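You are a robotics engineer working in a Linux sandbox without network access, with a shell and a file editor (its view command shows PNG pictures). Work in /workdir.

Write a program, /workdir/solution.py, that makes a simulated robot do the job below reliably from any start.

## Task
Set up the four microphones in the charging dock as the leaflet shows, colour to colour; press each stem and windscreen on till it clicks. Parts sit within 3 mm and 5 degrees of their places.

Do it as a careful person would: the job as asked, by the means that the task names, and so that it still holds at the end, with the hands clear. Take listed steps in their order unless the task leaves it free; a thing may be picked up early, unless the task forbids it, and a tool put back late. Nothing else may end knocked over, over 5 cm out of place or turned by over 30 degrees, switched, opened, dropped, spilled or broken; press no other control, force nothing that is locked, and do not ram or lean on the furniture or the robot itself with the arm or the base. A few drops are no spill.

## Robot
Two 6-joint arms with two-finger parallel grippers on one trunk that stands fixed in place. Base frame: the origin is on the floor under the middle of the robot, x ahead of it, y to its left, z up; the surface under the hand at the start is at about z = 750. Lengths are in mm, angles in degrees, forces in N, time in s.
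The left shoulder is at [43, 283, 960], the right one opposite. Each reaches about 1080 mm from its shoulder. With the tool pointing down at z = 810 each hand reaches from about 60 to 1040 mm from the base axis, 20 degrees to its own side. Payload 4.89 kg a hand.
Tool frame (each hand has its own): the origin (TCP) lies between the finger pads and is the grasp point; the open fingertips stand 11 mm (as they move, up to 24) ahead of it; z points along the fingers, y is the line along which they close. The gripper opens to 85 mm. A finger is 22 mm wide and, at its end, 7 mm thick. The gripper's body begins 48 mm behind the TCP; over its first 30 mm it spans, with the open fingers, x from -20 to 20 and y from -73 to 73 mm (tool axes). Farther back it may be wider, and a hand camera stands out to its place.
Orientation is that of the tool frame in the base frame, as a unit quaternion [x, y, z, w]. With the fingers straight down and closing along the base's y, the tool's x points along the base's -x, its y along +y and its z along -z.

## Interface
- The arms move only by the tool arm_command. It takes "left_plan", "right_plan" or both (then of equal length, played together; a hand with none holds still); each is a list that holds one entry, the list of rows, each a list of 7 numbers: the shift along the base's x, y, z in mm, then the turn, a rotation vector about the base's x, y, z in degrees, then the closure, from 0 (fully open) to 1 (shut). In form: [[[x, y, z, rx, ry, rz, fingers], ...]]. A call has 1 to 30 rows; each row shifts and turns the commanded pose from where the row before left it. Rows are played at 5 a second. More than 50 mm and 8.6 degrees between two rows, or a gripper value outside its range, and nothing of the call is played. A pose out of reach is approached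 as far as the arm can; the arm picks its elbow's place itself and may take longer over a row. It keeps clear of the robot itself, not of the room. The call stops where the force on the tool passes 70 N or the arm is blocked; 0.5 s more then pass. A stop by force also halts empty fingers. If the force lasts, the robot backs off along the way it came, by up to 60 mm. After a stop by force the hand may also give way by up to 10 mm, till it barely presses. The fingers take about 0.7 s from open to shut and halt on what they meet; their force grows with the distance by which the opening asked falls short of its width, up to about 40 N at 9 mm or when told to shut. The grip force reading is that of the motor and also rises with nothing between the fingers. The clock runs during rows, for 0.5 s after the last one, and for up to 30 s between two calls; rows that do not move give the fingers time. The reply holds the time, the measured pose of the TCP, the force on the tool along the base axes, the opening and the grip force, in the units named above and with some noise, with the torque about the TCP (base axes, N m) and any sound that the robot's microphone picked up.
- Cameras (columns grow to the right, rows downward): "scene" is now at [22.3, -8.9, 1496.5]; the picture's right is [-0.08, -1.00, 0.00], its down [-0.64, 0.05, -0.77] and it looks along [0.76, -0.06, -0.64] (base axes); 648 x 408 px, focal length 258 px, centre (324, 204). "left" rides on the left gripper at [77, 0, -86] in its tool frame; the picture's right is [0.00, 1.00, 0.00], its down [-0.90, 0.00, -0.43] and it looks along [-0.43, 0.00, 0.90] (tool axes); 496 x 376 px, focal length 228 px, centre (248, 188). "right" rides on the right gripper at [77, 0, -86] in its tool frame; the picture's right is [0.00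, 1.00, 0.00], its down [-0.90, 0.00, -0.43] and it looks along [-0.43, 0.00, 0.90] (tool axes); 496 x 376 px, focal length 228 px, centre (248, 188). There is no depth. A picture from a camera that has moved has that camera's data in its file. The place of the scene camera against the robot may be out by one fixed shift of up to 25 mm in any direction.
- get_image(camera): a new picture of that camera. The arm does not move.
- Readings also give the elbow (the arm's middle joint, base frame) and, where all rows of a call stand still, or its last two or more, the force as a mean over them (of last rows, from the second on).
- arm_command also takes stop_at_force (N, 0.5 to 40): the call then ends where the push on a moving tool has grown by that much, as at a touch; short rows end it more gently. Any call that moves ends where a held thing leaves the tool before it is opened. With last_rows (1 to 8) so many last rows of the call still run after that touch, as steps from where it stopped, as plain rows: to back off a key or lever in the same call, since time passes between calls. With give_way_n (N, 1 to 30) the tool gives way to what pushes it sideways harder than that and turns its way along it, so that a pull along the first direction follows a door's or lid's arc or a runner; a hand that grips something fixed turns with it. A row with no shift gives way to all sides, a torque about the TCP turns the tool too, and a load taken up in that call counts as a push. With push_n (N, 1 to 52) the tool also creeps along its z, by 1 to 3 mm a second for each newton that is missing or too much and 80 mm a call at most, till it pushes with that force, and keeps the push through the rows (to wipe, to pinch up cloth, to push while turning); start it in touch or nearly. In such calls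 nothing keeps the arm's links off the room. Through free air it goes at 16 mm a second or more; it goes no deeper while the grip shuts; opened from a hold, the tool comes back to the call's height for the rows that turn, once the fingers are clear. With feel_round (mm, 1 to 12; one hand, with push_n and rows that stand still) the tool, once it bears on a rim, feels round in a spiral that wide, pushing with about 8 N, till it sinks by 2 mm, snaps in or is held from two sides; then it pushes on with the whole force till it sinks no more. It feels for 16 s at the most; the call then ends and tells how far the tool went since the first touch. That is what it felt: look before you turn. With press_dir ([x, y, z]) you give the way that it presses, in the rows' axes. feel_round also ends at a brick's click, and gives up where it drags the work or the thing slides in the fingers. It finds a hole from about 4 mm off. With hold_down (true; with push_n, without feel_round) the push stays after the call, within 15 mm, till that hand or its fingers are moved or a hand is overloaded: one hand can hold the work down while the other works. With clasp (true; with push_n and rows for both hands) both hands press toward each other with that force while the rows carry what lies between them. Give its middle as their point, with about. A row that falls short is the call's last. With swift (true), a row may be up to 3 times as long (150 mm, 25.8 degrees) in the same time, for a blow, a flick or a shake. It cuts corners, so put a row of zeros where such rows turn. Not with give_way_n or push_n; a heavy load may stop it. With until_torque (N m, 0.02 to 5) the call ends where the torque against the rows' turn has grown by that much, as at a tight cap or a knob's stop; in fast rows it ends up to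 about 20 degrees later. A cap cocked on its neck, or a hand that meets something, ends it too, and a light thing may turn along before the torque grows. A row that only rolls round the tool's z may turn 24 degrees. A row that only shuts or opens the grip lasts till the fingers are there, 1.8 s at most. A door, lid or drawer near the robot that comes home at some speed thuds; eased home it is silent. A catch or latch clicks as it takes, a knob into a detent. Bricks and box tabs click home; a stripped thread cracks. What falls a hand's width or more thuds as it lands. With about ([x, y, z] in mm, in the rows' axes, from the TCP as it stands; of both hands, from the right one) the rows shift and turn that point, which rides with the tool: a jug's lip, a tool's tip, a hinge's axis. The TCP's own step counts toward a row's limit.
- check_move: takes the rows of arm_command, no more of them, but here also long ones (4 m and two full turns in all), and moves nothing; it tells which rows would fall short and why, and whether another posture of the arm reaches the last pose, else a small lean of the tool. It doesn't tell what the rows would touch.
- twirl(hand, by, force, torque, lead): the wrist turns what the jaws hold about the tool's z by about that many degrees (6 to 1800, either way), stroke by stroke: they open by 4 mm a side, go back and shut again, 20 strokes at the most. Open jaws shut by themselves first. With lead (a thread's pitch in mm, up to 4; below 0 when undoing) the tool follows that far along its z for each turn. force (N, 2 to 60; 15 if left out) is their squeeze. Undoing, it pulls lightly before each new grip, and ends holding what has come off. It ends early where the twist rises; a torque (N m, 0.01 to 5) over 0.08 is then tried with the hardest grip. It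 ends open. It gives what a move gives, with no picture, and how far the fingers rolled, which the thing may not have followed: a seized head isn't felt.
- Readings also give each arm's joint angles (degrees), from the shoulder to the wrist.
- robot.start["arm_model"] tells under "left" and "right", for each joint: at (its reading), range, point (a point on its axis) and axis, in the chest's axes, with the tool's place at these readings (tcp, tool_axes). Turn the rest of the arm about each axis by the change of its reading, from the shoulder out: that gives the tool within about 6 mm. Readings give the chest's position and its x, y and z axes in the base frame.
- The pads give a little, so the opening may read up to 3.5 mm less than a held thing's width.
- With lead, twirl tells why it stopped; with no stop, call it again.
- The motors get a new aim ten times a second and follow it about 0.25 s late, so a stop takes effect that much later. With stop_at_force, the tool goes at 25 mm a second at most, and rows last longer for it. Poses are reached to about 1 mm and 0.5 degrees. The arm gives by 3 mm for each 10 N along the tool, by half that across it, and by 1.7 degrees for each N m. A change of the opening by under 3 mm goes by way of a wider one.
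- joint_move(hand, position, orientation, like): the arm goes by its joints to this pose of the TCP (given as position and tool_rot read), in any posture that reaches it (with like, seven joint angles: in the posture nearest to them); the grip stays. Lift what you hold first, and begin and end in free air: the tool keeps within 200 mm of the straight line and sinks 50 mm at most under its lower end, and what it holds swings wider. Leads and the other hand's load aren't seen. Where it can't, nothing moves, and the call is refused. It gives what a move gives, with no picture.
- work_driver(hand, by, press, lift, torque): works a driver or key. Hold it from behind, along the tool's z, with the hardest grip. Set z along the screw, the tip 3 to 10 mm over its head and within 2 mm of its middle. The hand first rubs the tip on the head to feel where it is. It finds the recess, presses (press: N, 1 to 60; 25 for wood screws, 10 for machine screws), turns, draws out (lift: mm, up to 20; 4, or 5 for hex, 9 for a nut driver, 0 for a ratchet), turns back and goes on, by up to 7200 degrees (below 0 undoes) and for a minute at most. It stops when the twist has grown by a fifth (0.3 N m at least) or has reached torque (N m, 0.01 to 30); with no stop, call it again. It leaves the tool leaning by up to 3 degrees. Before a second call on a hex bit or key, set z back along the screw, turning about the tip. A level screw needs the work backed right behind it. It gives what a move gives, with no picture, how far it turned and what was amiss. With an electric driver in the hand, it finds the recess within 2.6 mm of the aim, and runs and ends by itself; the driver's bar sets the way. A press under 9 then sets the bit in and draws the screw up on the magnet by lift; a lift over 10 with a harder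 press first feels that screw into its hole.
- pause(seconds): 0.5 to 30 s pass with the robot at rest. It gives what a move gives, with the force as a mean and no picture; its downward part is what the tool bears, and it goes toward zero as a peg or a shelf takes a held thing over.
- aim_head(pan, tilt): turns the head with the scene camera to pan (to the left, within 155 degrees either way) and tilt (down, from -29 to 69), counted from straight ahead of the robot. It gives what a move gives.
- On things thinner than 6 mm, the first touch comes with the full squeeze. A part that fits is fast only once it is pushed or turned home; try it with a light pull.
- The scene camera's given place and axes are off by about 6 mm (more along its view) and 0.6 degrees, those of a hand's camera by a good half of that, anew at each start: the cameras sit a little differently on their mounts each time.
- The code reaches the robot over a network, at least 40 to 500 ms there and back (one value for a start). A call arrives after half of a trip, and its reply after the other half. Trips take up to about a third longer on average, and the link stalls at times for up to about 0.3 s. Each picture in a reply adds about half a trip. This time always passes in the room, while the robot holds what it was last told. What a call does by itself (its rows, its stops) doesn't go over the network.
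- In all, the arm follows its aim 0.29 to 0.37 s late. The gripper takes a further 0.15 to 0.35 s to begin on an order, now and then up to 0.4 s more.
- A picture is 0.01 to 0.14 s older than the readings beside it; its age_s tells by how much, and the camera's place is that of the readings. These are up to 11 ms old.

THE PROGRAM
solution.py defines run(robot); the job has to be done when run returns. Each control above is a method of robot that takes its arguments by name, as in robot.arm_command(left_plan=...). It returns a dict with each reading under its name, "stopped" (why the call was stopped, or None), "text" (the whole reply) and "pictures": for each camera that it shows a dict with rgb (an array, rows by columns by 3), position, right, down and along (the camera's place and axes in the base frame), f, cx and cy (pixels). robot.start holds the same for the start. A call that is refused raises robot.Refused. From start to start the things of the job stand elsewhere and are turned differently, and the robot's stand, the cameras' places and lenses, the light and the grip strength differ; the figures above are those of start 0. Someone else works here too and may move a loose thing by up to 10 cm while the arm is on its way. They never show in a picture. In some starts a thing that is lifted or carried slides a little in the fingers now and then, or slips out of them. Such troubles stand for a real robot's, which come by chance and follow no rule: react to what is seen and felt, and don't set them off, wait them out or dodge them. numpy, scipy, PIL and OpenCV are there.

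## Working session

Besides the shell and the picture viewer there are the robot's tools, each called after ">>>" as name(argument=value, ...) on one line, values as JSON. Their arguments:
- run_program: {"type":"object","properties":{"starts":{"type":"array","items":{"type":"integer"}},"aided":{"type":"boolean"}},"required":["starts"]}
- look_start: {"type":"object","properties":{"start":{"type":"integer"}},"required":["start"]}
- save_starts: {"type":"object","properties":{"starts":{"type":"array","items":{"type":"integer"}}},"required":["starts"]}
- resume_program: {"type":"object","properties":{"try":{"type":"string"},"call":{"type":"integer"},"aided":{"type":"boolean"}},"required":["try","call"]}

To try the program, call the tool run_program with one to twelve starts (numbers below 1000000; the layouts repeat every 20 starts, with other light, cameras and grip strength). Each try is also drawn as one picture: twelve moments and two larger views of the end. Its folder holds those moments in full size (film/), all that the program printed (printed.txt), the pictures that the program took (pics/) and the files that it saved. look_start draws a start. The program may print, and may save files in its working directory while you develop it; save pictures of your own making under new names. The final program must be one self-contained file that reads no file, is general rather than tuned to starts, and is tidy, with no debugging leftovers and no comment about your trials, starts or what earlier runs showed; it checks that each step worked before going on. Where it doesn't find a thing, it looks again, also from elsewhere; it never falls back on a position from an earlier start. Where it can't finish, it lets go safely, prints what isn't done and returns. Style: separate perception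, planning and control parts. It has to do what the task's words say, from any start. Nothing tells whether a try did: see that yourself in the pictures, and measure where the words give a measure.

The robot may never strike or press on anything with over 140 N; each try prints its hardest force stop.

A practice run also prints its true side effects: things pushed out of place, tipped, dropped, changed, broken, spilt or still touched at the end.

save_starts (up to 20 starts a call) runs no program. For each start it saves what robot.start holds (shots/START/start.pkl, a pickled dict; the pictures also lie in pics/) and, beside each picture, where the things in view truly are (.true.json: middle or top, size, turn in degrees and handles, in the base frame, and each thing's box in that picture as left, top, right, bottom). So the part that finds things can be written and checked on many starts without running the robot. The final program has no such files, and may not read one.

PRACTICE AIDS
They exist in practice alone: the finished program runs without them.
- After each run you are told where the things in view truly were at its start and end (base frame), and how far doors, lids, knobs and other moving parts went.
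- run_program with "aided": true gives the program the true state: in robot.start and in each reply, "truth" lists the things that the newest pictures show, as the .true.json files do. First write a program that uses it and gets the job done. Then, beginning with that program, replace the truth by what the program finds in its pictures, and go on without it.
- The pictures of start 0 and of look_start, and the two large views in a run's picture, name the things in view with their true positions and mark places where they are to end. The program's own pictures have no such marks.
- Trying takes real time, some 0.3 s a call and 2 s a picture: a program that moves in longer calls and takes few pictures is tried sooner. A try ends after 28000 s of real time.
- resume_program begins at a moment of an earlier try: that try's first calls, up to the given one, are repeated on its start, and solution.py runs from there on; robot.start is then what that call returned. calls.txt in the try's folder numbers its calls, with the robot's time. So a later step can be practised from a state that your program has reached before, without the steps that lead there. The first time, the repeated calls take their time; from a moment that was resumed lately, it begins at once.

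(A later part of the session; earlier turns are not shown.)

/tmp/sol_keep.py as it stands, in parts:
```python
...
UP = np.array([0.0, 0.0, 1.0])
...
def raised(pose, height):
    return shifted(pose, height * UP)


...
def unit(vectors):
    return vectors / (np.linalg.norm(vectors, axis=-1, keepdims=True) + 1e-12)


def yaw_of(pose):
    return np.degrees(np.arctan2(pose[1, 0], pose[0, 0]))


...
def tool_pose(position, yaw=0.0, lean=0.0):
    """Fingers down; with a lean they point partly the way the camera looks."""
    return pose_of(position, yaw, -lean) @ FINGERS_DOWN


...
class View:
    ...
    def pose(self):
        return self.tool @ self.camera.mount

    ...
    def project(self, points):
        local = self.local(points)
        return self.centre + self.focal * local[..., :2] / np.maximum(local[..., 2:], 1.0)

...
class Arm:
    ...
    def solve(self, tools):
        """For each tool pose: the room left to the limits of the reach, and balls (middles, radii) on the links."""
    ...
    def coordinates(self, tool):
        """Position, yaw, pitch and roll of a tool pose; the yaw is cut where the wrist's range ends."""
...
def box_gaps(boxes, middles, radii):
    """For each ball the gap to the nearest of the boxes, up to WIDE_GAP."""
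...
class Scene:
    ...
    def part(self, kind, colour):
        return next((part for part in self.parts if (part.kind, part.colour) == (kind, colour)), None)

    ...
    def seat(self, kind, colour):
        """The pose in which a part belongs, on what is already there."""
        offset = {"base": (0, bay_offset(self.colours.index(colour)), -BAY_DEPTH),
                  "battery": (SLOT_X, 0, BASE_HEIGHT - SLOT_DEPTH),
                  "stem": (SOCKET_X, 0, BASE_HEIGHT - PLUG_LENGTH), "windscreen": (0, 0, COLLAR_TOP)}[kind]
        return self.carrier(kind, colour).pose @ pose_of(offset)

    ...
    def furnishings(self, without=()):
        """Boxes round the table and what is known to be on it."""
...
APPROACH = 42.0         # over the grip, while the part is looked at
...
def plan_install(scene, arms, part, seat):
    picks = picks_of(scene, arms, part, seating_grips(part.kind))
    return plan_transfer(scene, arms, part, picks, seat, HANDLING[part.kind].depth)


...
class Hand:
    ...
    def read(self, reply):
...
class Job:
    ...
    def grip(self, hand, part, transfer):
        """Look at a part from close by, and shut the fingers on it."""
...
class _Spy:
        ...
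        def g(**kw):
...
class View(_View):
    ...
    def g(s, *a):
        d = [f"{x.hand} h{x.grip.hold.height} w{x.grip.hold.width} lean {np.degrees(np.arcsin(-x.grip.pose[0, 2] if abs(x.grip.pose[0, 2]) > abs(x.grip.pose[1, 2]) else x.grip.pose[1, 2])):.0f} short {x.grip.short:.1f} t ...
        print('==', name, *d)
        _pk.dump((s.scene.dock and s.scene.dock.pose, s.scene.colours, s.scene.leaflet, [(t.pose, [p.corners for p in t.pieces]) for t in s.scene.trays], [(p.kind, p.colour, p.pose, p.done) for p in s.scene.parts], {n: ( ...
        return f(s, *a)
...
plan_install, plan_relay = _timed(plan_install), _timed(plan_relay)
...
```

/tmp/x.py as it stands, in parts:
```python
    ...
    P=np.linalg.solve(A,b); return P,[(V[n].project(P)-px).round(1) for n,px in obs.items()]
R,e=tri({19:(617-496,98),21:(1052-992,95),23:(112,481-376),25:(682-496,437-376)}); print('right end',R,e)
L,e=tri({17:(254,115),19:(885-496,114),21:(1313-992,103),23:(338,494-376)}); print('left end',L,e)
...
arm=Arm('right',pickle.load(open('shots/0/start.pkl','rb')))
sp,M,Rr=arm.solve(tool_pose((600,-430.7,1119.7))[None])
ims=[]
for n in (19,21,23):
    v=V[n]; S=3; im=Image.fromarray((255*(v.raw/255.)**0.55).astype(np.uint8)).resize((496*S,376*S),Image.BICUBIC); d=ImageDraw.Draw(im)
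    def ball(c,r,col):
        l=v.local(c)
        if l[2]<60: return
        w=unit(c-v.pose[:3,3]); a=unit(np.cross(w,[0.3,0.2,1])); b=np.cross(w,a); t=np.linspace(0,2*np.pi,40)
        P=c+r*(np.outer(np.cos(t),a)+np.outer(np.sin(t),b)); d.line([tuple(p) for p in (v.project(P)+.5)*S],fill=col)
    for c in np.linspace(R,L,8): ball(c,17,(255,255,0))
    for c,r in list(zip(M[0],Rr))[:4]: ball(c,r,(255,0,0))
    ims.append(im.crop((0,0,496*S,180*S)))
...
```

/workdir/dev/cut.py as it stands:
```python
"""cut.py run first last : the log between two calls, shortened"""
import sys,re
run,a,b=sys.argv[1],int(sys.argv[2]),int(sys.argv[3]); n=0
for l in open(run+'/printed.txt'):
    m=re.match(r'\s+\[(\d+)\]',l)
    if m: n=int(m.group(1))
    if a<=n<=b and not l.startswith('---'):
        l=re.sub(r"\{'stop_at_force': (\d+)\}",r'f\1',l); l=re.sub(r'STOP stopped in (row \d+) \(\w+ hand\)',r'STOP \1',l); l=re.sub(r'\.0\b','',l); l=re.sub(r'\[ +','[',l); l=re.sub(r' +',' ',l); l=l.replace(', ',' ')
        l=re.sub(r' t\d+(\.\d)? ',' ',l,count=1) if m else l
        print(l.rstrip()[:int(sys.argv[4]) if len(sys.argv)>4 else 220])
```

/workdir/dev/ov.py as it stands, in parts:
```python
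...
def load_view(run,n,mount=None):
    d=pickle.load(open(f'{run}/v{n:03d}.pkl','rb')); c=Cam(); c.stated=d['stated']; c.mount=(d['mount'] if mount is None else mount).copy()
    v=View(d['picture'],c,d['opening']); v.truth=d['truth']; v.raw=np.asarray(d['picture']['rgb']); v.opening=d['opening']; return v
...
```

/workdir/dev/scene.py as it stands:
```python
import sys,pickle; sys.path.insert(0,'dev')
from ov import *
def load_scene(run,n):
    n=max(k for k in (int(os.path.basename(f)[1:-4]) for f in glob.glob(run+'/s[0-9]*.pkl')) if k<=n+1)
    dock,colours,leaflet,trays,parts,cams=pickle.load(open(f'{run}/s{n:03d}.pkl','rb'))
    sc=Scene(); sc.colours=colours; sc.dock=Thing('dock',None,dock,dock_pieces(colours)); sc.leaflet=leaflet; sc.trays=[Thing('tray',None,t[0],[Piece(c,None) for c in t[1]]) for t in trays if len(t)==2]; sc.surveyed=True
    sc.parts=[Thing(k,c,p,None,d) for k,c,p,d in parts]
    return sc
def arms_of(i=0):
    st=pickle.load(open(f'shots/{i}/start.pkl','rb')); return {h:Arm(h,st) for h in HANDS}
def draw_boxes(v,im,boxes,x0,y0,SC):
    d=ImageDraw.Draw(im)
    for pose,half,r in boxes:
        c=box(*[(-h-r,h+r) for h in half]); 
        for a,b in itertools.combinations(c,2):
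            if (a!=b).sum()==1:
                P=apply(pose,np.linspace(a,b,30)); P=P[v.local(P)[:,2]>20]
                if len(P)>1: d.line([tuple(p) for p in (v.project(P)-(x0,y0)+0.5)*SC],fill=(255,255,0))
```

View /tmp/ch.png

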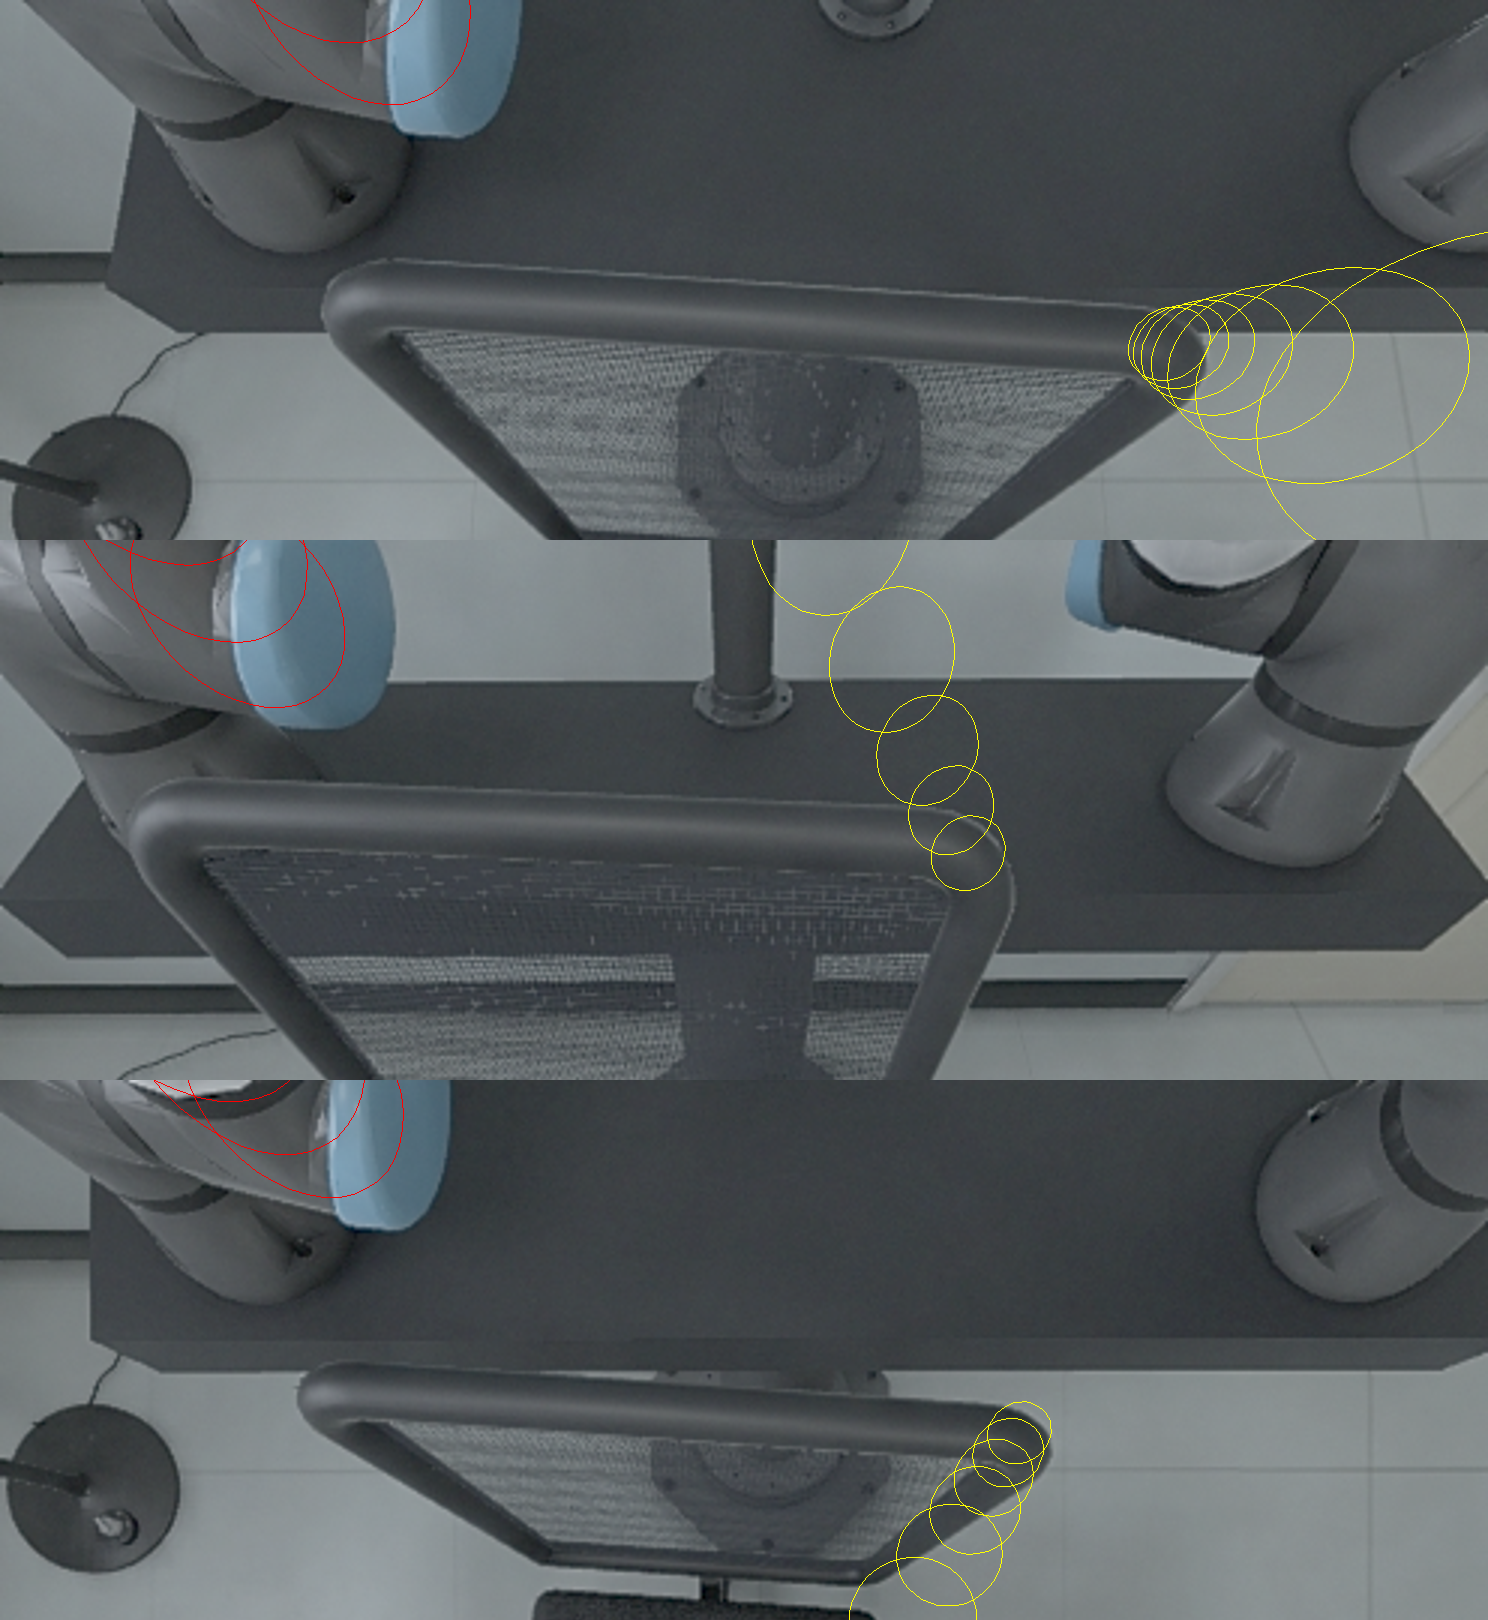

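```bash
cd /workdir && python3 - <<'E'
s=open('/tmp/x.py').read()
s=s.replace(",25:(682-496,437-376)}","}").replace("for c,r in list(zip(M[0],Rr))[:4]: ball(c,r,(255,0,0))","""inw=unit(M[0][0]-arm.foot); a=np.cross(inw,UP); t=np.linspace(0,2*np.pi,60)
    for off,r in ((175,60),(205,56)):
        P=arm.foot+off*inw+r*(np.outer(np.cos(t),a)+np.outer(np.sin(t),UP)); d.line([tuple(p) for p in (v.project(P)+.5)*S],fill=(255,0,0) if off<200 else (0,255,0))""").replace("(19,21,23):","(19,21,23):")
open('/tmp/x.py','w').write(s)
E
python3 /tmp/x.py
```

```text
right end [ 250.6759164  -284.43354928  932.72404436] [array([1.5, 1.5]), array([-1.5, -0.3]), array([-0.3, -1.3])]
left end [275.5849627  108.4203244  932.49087046] [array([-2.1, -0.4]), array([-0.1,  0.2]), array([1.1, 1.1]), array([ 1.1, -0.8])]
right low [ 288.1176683  -274.01633599  531.19633403] [array([ 0.6, -0.5]), array([-1. , -0.5]), array([ 0.3, -0.6]), array([0.3, 1.4])]
left low [314.81014525 100.67183588 550.40101354] [array([ 1.8, -0.3]), array([0.5, 0.4]), array([-1.2, -1.3]), array([-1.2,  1. ])]
```

View /tmp/ch.png

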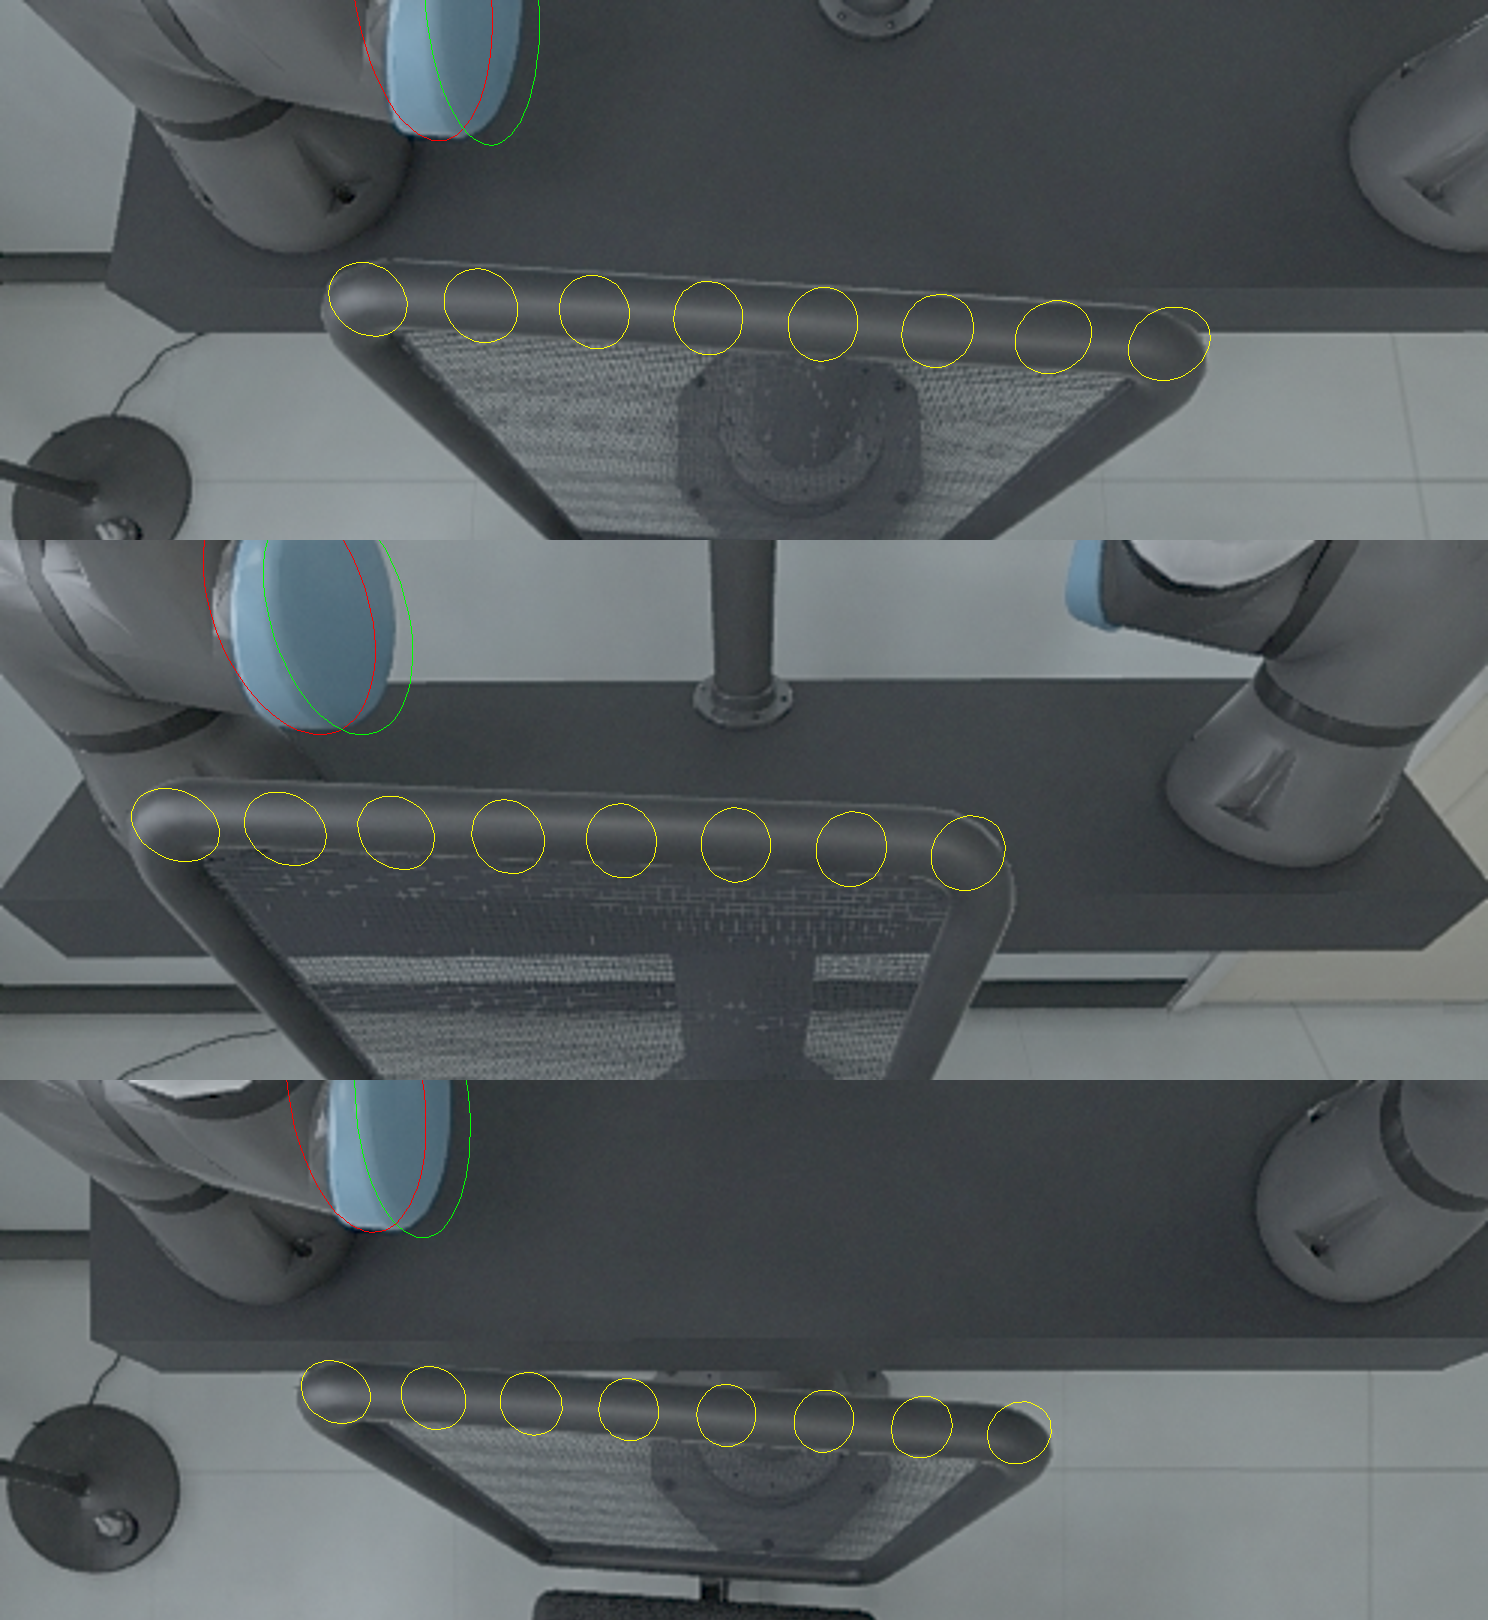

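```bash
cd /workdir && export OMP_NUM_THREADS=1 && cat > /tmp/y.py <<'E'
import sys,re; sys.path.insert(0,'dev')
from scene import *
run='runs/024_start10'; arms=arms_of(10); arm=arms['right']; out=[]
def geo(tool):
    sp,M,R=arm.solve(tool[None]); inw=unit(M[0][0]-arm.foot); up=unit(M[0][11]-M[0][0])
    return np.degrees(np.arctan2(-inw[0],inw[1])), np.degrees(np.arcsin(up[2]))
print('park',geo(tool_pose((478.4,-479.3,1090.9))))
for n,pos in ((282,(742.3,-366.7,862.5)),(301,(737.2,-356.7,879.4)),(320,(746.2,-373.6,859)),(509,(709.4,-373.7,868.4)),(528,(727.7,-356.5,854.2)),(624,(732.5,-355.8,846.4)),(1027,(734.3,-357.9,843.1)),(1048,(737.1,-358.2,833.3))):
    sc=load_scene(run,n-1 if n<1040 else 1045); p=sc.part('stem','yellow'); t=plan_install(sc,arms,p,sc.seat('stem','yellow')); tool=raised(p.pose@t.pick,APPROACH); g=tool[:3,3].copy(); tool[:3,3]=pos
    print(n,t.hand,t.grip.hold.height,g.round(),arm.coordinates(tool).round(),np.round(geo(tool),1))
E
python3 /tmp/y.py; grep -n "leant on" runs/024_start10/printed.txt | sed -E 's/^([0-9]+): +\[([0-9]+)\] t[0-9.]+ (.) .* at (\[[^]]*\]).*(the [a-z]+ [a-z ]+ leant on something, up to [0-9]+ N).*/\2 \3 \4 \5/' | head -60
```

```text
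park (np.float64(-26.554380657081346), np.float64(77.928218793836))
14 r [477.7, -480.6, 1089.8] the right upper arm leant on something, up to 15 N
15 l [708.4, -144.1, 990.3] the right upper arm leant on something, up to 9 N
17 l [708.7, -39.4, 996.9] the right upper arm leant on something, up to 5 N
21 l [539.3, -145.4, 978.7] the right upper arm leant on something, up to 5 N
42 r [477.4, -480.0, 1091.1] the right upper arm leant on something, up to 6 N
45 l [636.5, 170.6, 1002.7] the right upper arm leant on something, up to 5 N
51 l [479.7, 477.9, 1091.6] the right upper arm leant on something, up to 5 N
282 r [742.3, -366.7, 862.5] the right upper arm leant on something, up to 58 N
301 r [737.2, -356.7, 879.4] the right upper arm leant on something, up to 81 N
320 r [746.2, -373.6, 859.0] the right upper arm leant on something, up to 85 N
509 r [709.4, -373.7, 868.4] the right upper arm leant on something, up to 47 N
510 r [741.4, -402.4, 989.9] the right upper arm leant on something, up to 21 N
528 r [727.7, -356.5, 854.2] the right upper arm leant on something, up to 53 N
529 r [744.6, -308.7, 1002.0] the right upper arm leant on something, up to 5 N
547 r [730.8, -352.4, 850.6] the right upper arm leant on something, up to 80 N
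548 r [719.4, -382.2, 994.9] the right upper arm leant on something, up to 11 N
566 r [731.4, -351.6, 850.2] the right upper arm leant on something, up to 62 N
567 r [741.1, -402.1, 988.6] the right upper arm leant on something, up to 15 N
586 r [726.0, -354.6, 848.0] the right upper arm leant on something, up to 39 N
587 r [746.1, -308.5, 1001.8] the right upper arm leant on something, up to 11 N
605 r [732.6, -353.5, 850.8] the right upper arm leant on something, up to 71 N
624 r [732.5, -355.8, 846.4] the right upper arm leant on something, up to 70 N
625 r [740.8, -401.7, 989.1] the right upper arm leant on something, up to 49 N
644 r [731.8, -355.0, 846.1] the right upper arm leant on something, up to 40 N
645 r [743.4, -309.1, 999.4] the right upper arm leant on something, up to 13 N
725 r [729.8, -354.0, 845.6] the right upper arm leant on something, up to 39 N
726 r [720.8, -381.2, 995.9] the right upper arm leant on something, up to 13 N
744 r [730.6, -356.8, 847.1] the right upper arm leant on something, up to 41 N
745 r [742.2, -402.3, 990.3] the right upper arm leant on something, up to 14 N
764 r [731.6, -356.5, 847.7] the right upper arm leant on something, up to 56 N
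765 r [747.5, -309.4, 1000.5] the right upper arm leant on something, up to 10 N
784 r [731.7, -356.0, 845.7] the right upper arm leant on something, up to 48 N
785 r [721.9, -383.3, 994.9] the right upper arm leant on something, up to 24 N
803 r [733.9, -358.2, 844.2] the right upper arm leant on something, up to 65 N
804 r [741.1, -404.8, 990.7] the right upper arm leant on something, up to 43 N
823 r [733.2, -357.9, 846.1] the right upper arm leant on something, up to 47 N
824 r [745.5, -309.0, 1000.5] the right upper arm leant on something, up to 16 N
843 r [732.8, -356.6, 848.2] the right upper arm leant on something, up to 49 N
844 r [719.3, -381.7, 995.6] the right upper arm leant on something, up to 13 N
862 r [735.7, -357.6, 846.3] the right upper arm leant on something, up to 33 N
863 r [740.0, -403.8, 989.9] the right upper arm leant on something, up to 9 N
882 r [733.7, -357.7, 845.5] the right upper arm leant on something, up to 34 N
883 r [745.0, -309.5, 1000.9] the right upper arm leant on something, up to 12 N
902 r [733.4, -355.8, 845.6] the right upper arm leant on something, up to 42 N
903 r [719.6, -380.7, 994.1] the right upper arm leant on something, up to 8 N
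921 r [734.1, -358.5, 845.5] the right upper arm leant on something, up to 48 N
922 r [740.6, -403.5, 989.8] the right upper arm leant on something, up to 10 N
941 r [734.0, -359.7, 842.8] the right upper arm leant on something, up to 42 N
942 r [744.5, -309.1, 1000.1] the right upper arm leant on something, up to 15 N
969 r [735.6, -356.0, 843.8] the right upper arm leant on something, up to 44 N
970 r [719.5, -380.9, 995.6] the right upper arm leant on something, up to 12 N
988 r [733.8, -358.1, 844.9] the right upper arm leant on something, up to 40 N
989 r [740.6, -402.4, 990.3] the right upper arm leant on something, up to 11 N
1008 r [734.6, -356.8, 842.3] the right upper arm leant on something, up to 25 N
1027 r [734.3, -357.9, 843.1] the right upper arm leant on something, up to 47 N
1028 r [720.7, -382.6, 995.7] the right upper arm leant on something, up to 9 N
1046 r [737.2, -357.7, 841.2] the right upper arm leant on something, up to 27 N
1048 r [737.1, -358.2, 833.3] the right upper arm leant on something, up to 80 N
1049 r [737.1, -357.9, 833.6] the right upper arm leant on something, up to 57 N
1050 r [740.1, -404.3, 989.3] the right upper arm leant on something, up to 43 NTraceback (most recent call last):
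  File "/tmp/y.py", line 9, in <module>
    sc=load_scene(run,n-1 if n<1040 else 1045); p=sc.part('stem','yellow'); t=plan_install(sc,arms,p,sc.seat('stem','yellow')); tool=raised(p.pose@t.pick,APPROACH); g=tool[:3,3].copy(); tool[:3,3]=pos
                                                                              ~~~~~~~~~~~~^^^^^^^^^^^^^^^^^^^^^^^^^^^^^^^^^^^^
  File "/workdir/dev/lib.py", line 1503, in plan_install
    picks = picks_of(scene, arms, part, seating_grips(part.kind))
                                                      ^^^^^^^^^
AttributeError: 'NoneType' object has no attribute 'kind'
```

```bash
cd /workdir && export OMP_NUM_THREADS=1 && sed -i 's/n-1 if n<1040 else 1045/n-2 if n<1040 else 1044/' /tmp/y.py && python3 /tmp/y.py
```

```text
park (np.float64(-26.554380657081346), np.float64(77.928218793836))
282 right 165 [ 742. -417.  834.] [ 742. -367.  862.  -78.   73.    8.] [-25.1  40. ]
301 right 165 [ 742. -417.  833.] [ 737. -357.  879.  -67.   77.   20.] [-25.   39.9]
320 right 165 [ 742. -417.  835.] [ 746. -374.  859.  -77.   73.   10.] [-25.5  39.3]
509 right 105 [ 738. -360.  840.] [ 709. -374.  868.  -74.   70.   13.] [-26.8  45.6]
528 right 105 [ 737. -360.  841.] [ 728. -356.  854.  -71.   69.   17.] [-25.   44.1]
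624 right 105 [ 737. -360.  841.] [ 732. -356.  846.  -63.   68.   26.] [-25.1  43.6]
1027 right 105 [ 738. -360.  840.] [ 734. -358.  843.  -83.   70.    3.] [-24.3  40.9]
1048 right 105 [ 737. -360.  840.] [ 737. -358.  833.  -72.   69.   16.] [-24.7  41.1]
```

```bash
cd /workdir && export OMP_NUM_THREADS=1 && python3 dev/cut.py runs/024_start17 314 325 250; python3 dev/cut.py runs/024_start17 340 352 250; cat > /tmp/y.py <<'E'
import sys,re; sys.path.insert(0,'dev')
from scene import *
run='runs/024_start17'; arms=arms_of(17); arm=arms['left']
for n,vn,pos in ((315,319,(888,220.3,796.6)),):
    sc=load_scene(run,n); p=sc.part('stem','blue')
    vn=min(int(f[-7:-4]) for f in glob.glob(run+'/v*.pkl') if int(f[-7:-4])>n+1); v=load_view(run,vn); tool=v.tool.copy(); tool[:3,3]=pos
    print(vn,arm.coordinates(tool).round(),'leaflet',sc.leaflet[:3,3].round(),yaw_of(sc.leaflet))
    sp,M,R=arm.solve(tool[None]); M=M[0]; names=['table','dock','leaflet']+['tray']*8
    boxes=sc.furnishings([p]); names=names[:3]+['tray']*sum(len(t.pieces) for t in sc.trays)+[str(q) for q in sc.parts if q is not p]
    for nm,b in zip(names,boxes):
        g=box_gaps([b],M,R)
        if g.min()<35: print(nm,g.min().round(1),'ball',g.argmin(),M[g.argmin()].round())
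    print(M[[12,15,16,27,28,33,34,38]].round())
E
python3 /tmp/y.py
```

```text
 [314] l 10r d[-67.6 -59.6 -10.2] at [762.7 60.1 985.1] F [-0.9 -0.4 0.8] w 85.2 0
== install blue stem blue left h70 w7.4 lean -55 short 0 tw0 m0.9
 [316] l 3r d[0. 0. 0.] at [762.7 60.1 984.7] F [-0.3 0 0.5] w 27.7 0
 [317] l 30r d[108.7 153.7 -139.9] at [871.4 215.4 844.1] F [0.2 0.1 0.1] w 27.7 0
 [318] l 4r d[16.7 5.7 -10.8] at [888.3 221 833.5] F [0.2 0 0.7] w 27.7 0.1
 fit blue stem v[319] s0.90 n222 at [946.3 259. 753.9] yaw -161.1 tilt 71 moved [-0.3 -0.1 0. ] truth [876 212 782] yaw -56 tilt 71 err [0.3 1. 0.7] pred [0.6 1.2 0.6]
 [320] l 6r d[-1.2 -2.3 -19.9] {'stop_at_force': 8} at [886.7 218.1 813.4] F [0.4 0.2 0.3] w 27.7 0.1
 [321] l 2r d[0.9 1. 0.5] {'stop_at_force': 8} at [888 218.4 814.2] F [-0.2 0.8 -0.2] w 27.7 0.1
 [322] l 2r d[-0.1 0.7 -0.2] {'stop_at_force': 8} at [887.4 219.2 814.2] F [0.7 -0.9 0.8] w 27.7 0
 [323] l 7r d[0. 0. -22.2] {'stop_at_force': 8} at [888 220.3 796.6] F [-0.4 -0.6 0.7] w 27.7 0 ['the left forearm leant on something up to 20 N']
blue stem: the fingers did not get hold of it
== recover blue stem
 [324] l 6r d[0. 0. 42.] at [887.3 221.1 833.9] F [-0.1 -0.1 0.2] w 28.1 0 ['the left forearm leant on something up to 20 N']
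== sweep [876. 213. 783.]
 [325] l 16r d[-17.6 3.4 161.6] at [868.8 223.7 996.2] F [-0.4 -0.1 0.5] w 28.1 0.1
 [340] l 13r d[102.2 35.5 41. ] at [806.2 64 989.7] F [0.3 -0.3 1.1] w 85.3 0
== install blue stem blue left h70 w7.4 lean -55 short 0 tw0 m0.5
 [342] l 3r d[0. 0. 0.] at [806.2 63.9 989.7] F [-0.4 0 0.6] w 28 0
 [343] l 30r d[33.9 181.9 -55.5] at [839.3 245.6 934.4] F [0.1 0.3 0.1] w 28 0.1
 [344] l 12r d[49.8 -29. -101.1] at [889.3 216.8 832.7] F [0.4 0.1 -0.8] w 28 0.1
 fit blue stem v[345] s0.95 n172 at [946.2 259.2 753.5] yaw -160.7 tilt 70.8 moved [-0.5 0.1 0. ] truth [876 212 782] yaw -56 tilt 71 err [0.4 1.2 0.5] pred [0.7 1.4 0.5]
 [346] l 5r d[-0.5 -0.9 -19.9] {'stop_at_force': 8} at [889.6 215.6 812.7] F [0.1 -0.3 -0.7] w 28 0
 [347] l 2r d[-0.1 0.8 0.3] {'stop_at_force': 8} at [889.6 215.6 812.8] F [0.5 1.2 0.3] w 28 0.1
 [348] l 2r d[-0.1 0.8 0.3] {'stop_at_force': 8} at [889.3 216.5 813.6] F [0.8 -0.1 0.6] w 28 0
 [349] l 7r d[0. 0. -22.5] {'stop_at_force': 8} at [889.2 217.3 790.7] F [0.2 -0.1 0.8] w 28 0
 [350] l 3r d[0. 0. 0.] at [889.4 216.9 790.8] F [0.7 -1.7 1] w 7.3 40.2
 [351] l 7r d[0. 0. 52.] at [888.6 217.2 843.6] F [-0.6 0.5 -0.3] w 7.3 39.7
 [352] l 30r d[-116.7 -68.2 87.9] at [770.8 148.9 931.8] F [-0.2 0.4 -0.5] w 7.3 39.5
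319 [ 888.  220.  797. -150.   16.   -5.] leaflet [1021.  115.  750.] -7.551613021127994
red stem 10.9 ball 29 [ 762.  312. 1012.]
[[ 396.  231. 1187.]
 [ 416.  368. 1187.]
 [ 415.  361. 1187.]
 [ 762.  310. 1012.]
 [ 767.  344. 1012.]
 [ 743.  184. 1012.]
 [ 699.  191. 1004.]
 [ 841.  170. 1029.]]
```

```bash
cd /workdir; ls; ls dev; wc -l src/*; cat build.sh; cat src/0_head.py
```

```text
__pycache__
build.sh
dev
pics
runs
shots
solution.py
src
start0
base.py
c_sweep.py
cams.py
chair.py
core0.py
cut.py
d2_sweep.py
d_sweep.py
debug.py
drop.py
drop_stem.py
ed.py
f_sweep.py
h_sweep.py
lib.py
m_base.py
m_bat.py
m_bat2.py
m_dock.py
m_small.py
m_small2.py
m_ws.py
mk_sweeps.py
odd.py
ov.py
rank.py
scene.py
sheet.py
show.py
slides.py
sol_009.py
sol_010.py
sol_011.py
sol_012.py
sol_013.py
sol_015.py
sol_016.py
src_v1
src_v2
src_v3
src_v4
src_v5
src_v6
story.py
sum.py
sweeps.py
t_drop.py
t_fits.py
t_held.py
t_kin.py
t_lying.py
t_plan.py
t_search.py
t_stuck.py
t_sur1.py
t_survey.py
t_sweep.py
track.py
tri.py
util.py
v2_sweep.py
v_at.py
v_sweep.py
w_sweep.py
why.py
why2.py
  132 src/0_head.py
  441 src/1_perception.py
  361 src/2_search.py
  651 src/3_planning.py
  101 src/4_control.py
  341 src/5_job.py
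 2027 total
#!/bin/bash
cd /workdir; cat src/[0-9]_*.py > dev/lib.py
if [ "$1" = final ]; then cp dev/lib.py solution.py; else cat dev/lib.py dev/debug.py $1 > solution.py; fi
python3 -m py_compile solution.py
"""Set up four table microphones in their charging dock.

The leaflet's order is kept: bases, battery packs, stems, windscreens.
Lengths are in mm, angles in degrees, forces in N.  A pose is a 4 x 4 matrix
in the robot's base frame unless it is said to be in another one.
"""
import itertools
from contextlib import suppress
from copy import copy
from dataclasses import dataclass, replace
from functools import cached_property

import cv2
import numpy as np
from scipy.ndimage import distance_transform_edt, gaussian_filter, gaussian_filter1d, map_coordinates
from scipy.spatial import ConvexHull
from scipy.spatial.transform import Rotation

HANDS = ("left", "right")
COLOURS = ("red", "blue", "green", "yellow")
KINDS = ("base", "battery", "stem", "windscreen")
UP = np.array([0.0, 0.0, 1.0])

# Sizes of the kit.
TABLE_Z = 750.0         # a first guess, measured anew on the dock
DOCK_HEIGHT = 22.0
BAY_PITCH = 73.0
BAY_DEPTH = 10.0
LABEL_X = -56.5         # the colour labels lie in front of the bays
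BASE_HEIGHT = 34.0
SOCKET_X = -3.2
SLOT_X = 30.0
SLOT_DEPTH = 26.0
PLUG_LENGTH = 14.0
COLLAR_TOP = 151.0
STEM_LENGTH = 177.0
TRAY_HEIGHT = 20.0
TRAY_PLACES = (-117.0, -39.0, 39.0, 117.0)
LEAFLET_LEAN = 30.0
HEIGHTS = {"base": BASE_HEIGHT, "battery": 40.0, "stem": STEM_LENGTH, "windscreen": 40.0}
ROUND = ("stem", "windscreen")


# ============================================================== geometry

def pose_of(position=(0, 0, 0), yaw=0.0, pitch=0.0, roll=0.0):
    pose = np.eye(4)
    pose[:3, :3] = Rotation.from_euler("ZYX", [yaw, pitch, roll], degrees=True).as_matrix()
    pose[:3, 3] = position
    return pose


def twist_of(shift, turn):
    """The pose that a shift and a rotation vector (radians) lead to."""
    pose = pose_of(shift)
    pose[:3, :3] = Rotation.from_rotvec(turn).as_matrix()
    return pose


def shifted(pose, shift):
    return pose_of(shift) @ pose


def raised(pose, height):
    return shifted(pose, height * UP)


def inverse(pose):
    return np.linalg.inv(pose)


def apply(pose, points):
    return np.asarray(points, float) @ pose[:3, :3].T + pose[:3, 3]


def apply_all(poses, points):
    """The same points under each of many poses."""
    return np.einsum("nij,pj->npi", poses[:, :3, :3], points) + poses[:, None, :3, 3]


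def poses_of(positions, rotations):
    poses = np.tile(np.eye(4), (len(rotations), 1, 1))
    poses[:, :3, :3], poses[:, :3, 3] = rotations, positions
    return poses


def unit(vectors):
    return vectors / (np.linalg.norm(vectors, axis=-1, keepdims=True) + 1e-12)


def yaw_of(pose):
    return np.degrees(np.arctan2(pose[1, 0], pose[0, 0]))


def tilt_of(pose):
    return np.degrees(np.arccos(np.clip(pose[2, 2], -1, 1)))


def distance(a, b):
    return np.linalg.norm(a[:3, 3] - b[:3, 3])


def angle_between(a, b):
    return np.degrees(Rotation.from_matrix(a[:3, :3].T @ b[:3, :3]).magnitude())


FINGERS_DOWN = np.diag([-1.0, 1.0, -1.0, 1.0])


def tool_pose(position, yaw=0.0, lean=0.0):
    """Fingers down; with a lean they point partly the way the camera looks."""
    return pose_of(position, yaw, -lean) @ FINGERS_DOWN


def fingertip(opening):
    """How far the fingertips stand ahead of the TCP at this opening."""
    return 24.0 - 13.0 * (np.clip(opening - 10.0, 0, None) / 75.0) ** 2.2


def box(xs, ys, zs):
    return np.array(list(itertools.product(xs, ys, zs)), float)


def disc(x, y, z, radius, corners=24):
    angle = np.arange(corners) * 2 * np.pi / corners
    return np.column_stack([x + radius * np.cos(angle), y + radius * np.sin(angle),
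                            np.full(corners, float(z))])


def lathe(*profile):
    return np.vstack([disc(0, 0, z, radius) for radius, z in profile])
```

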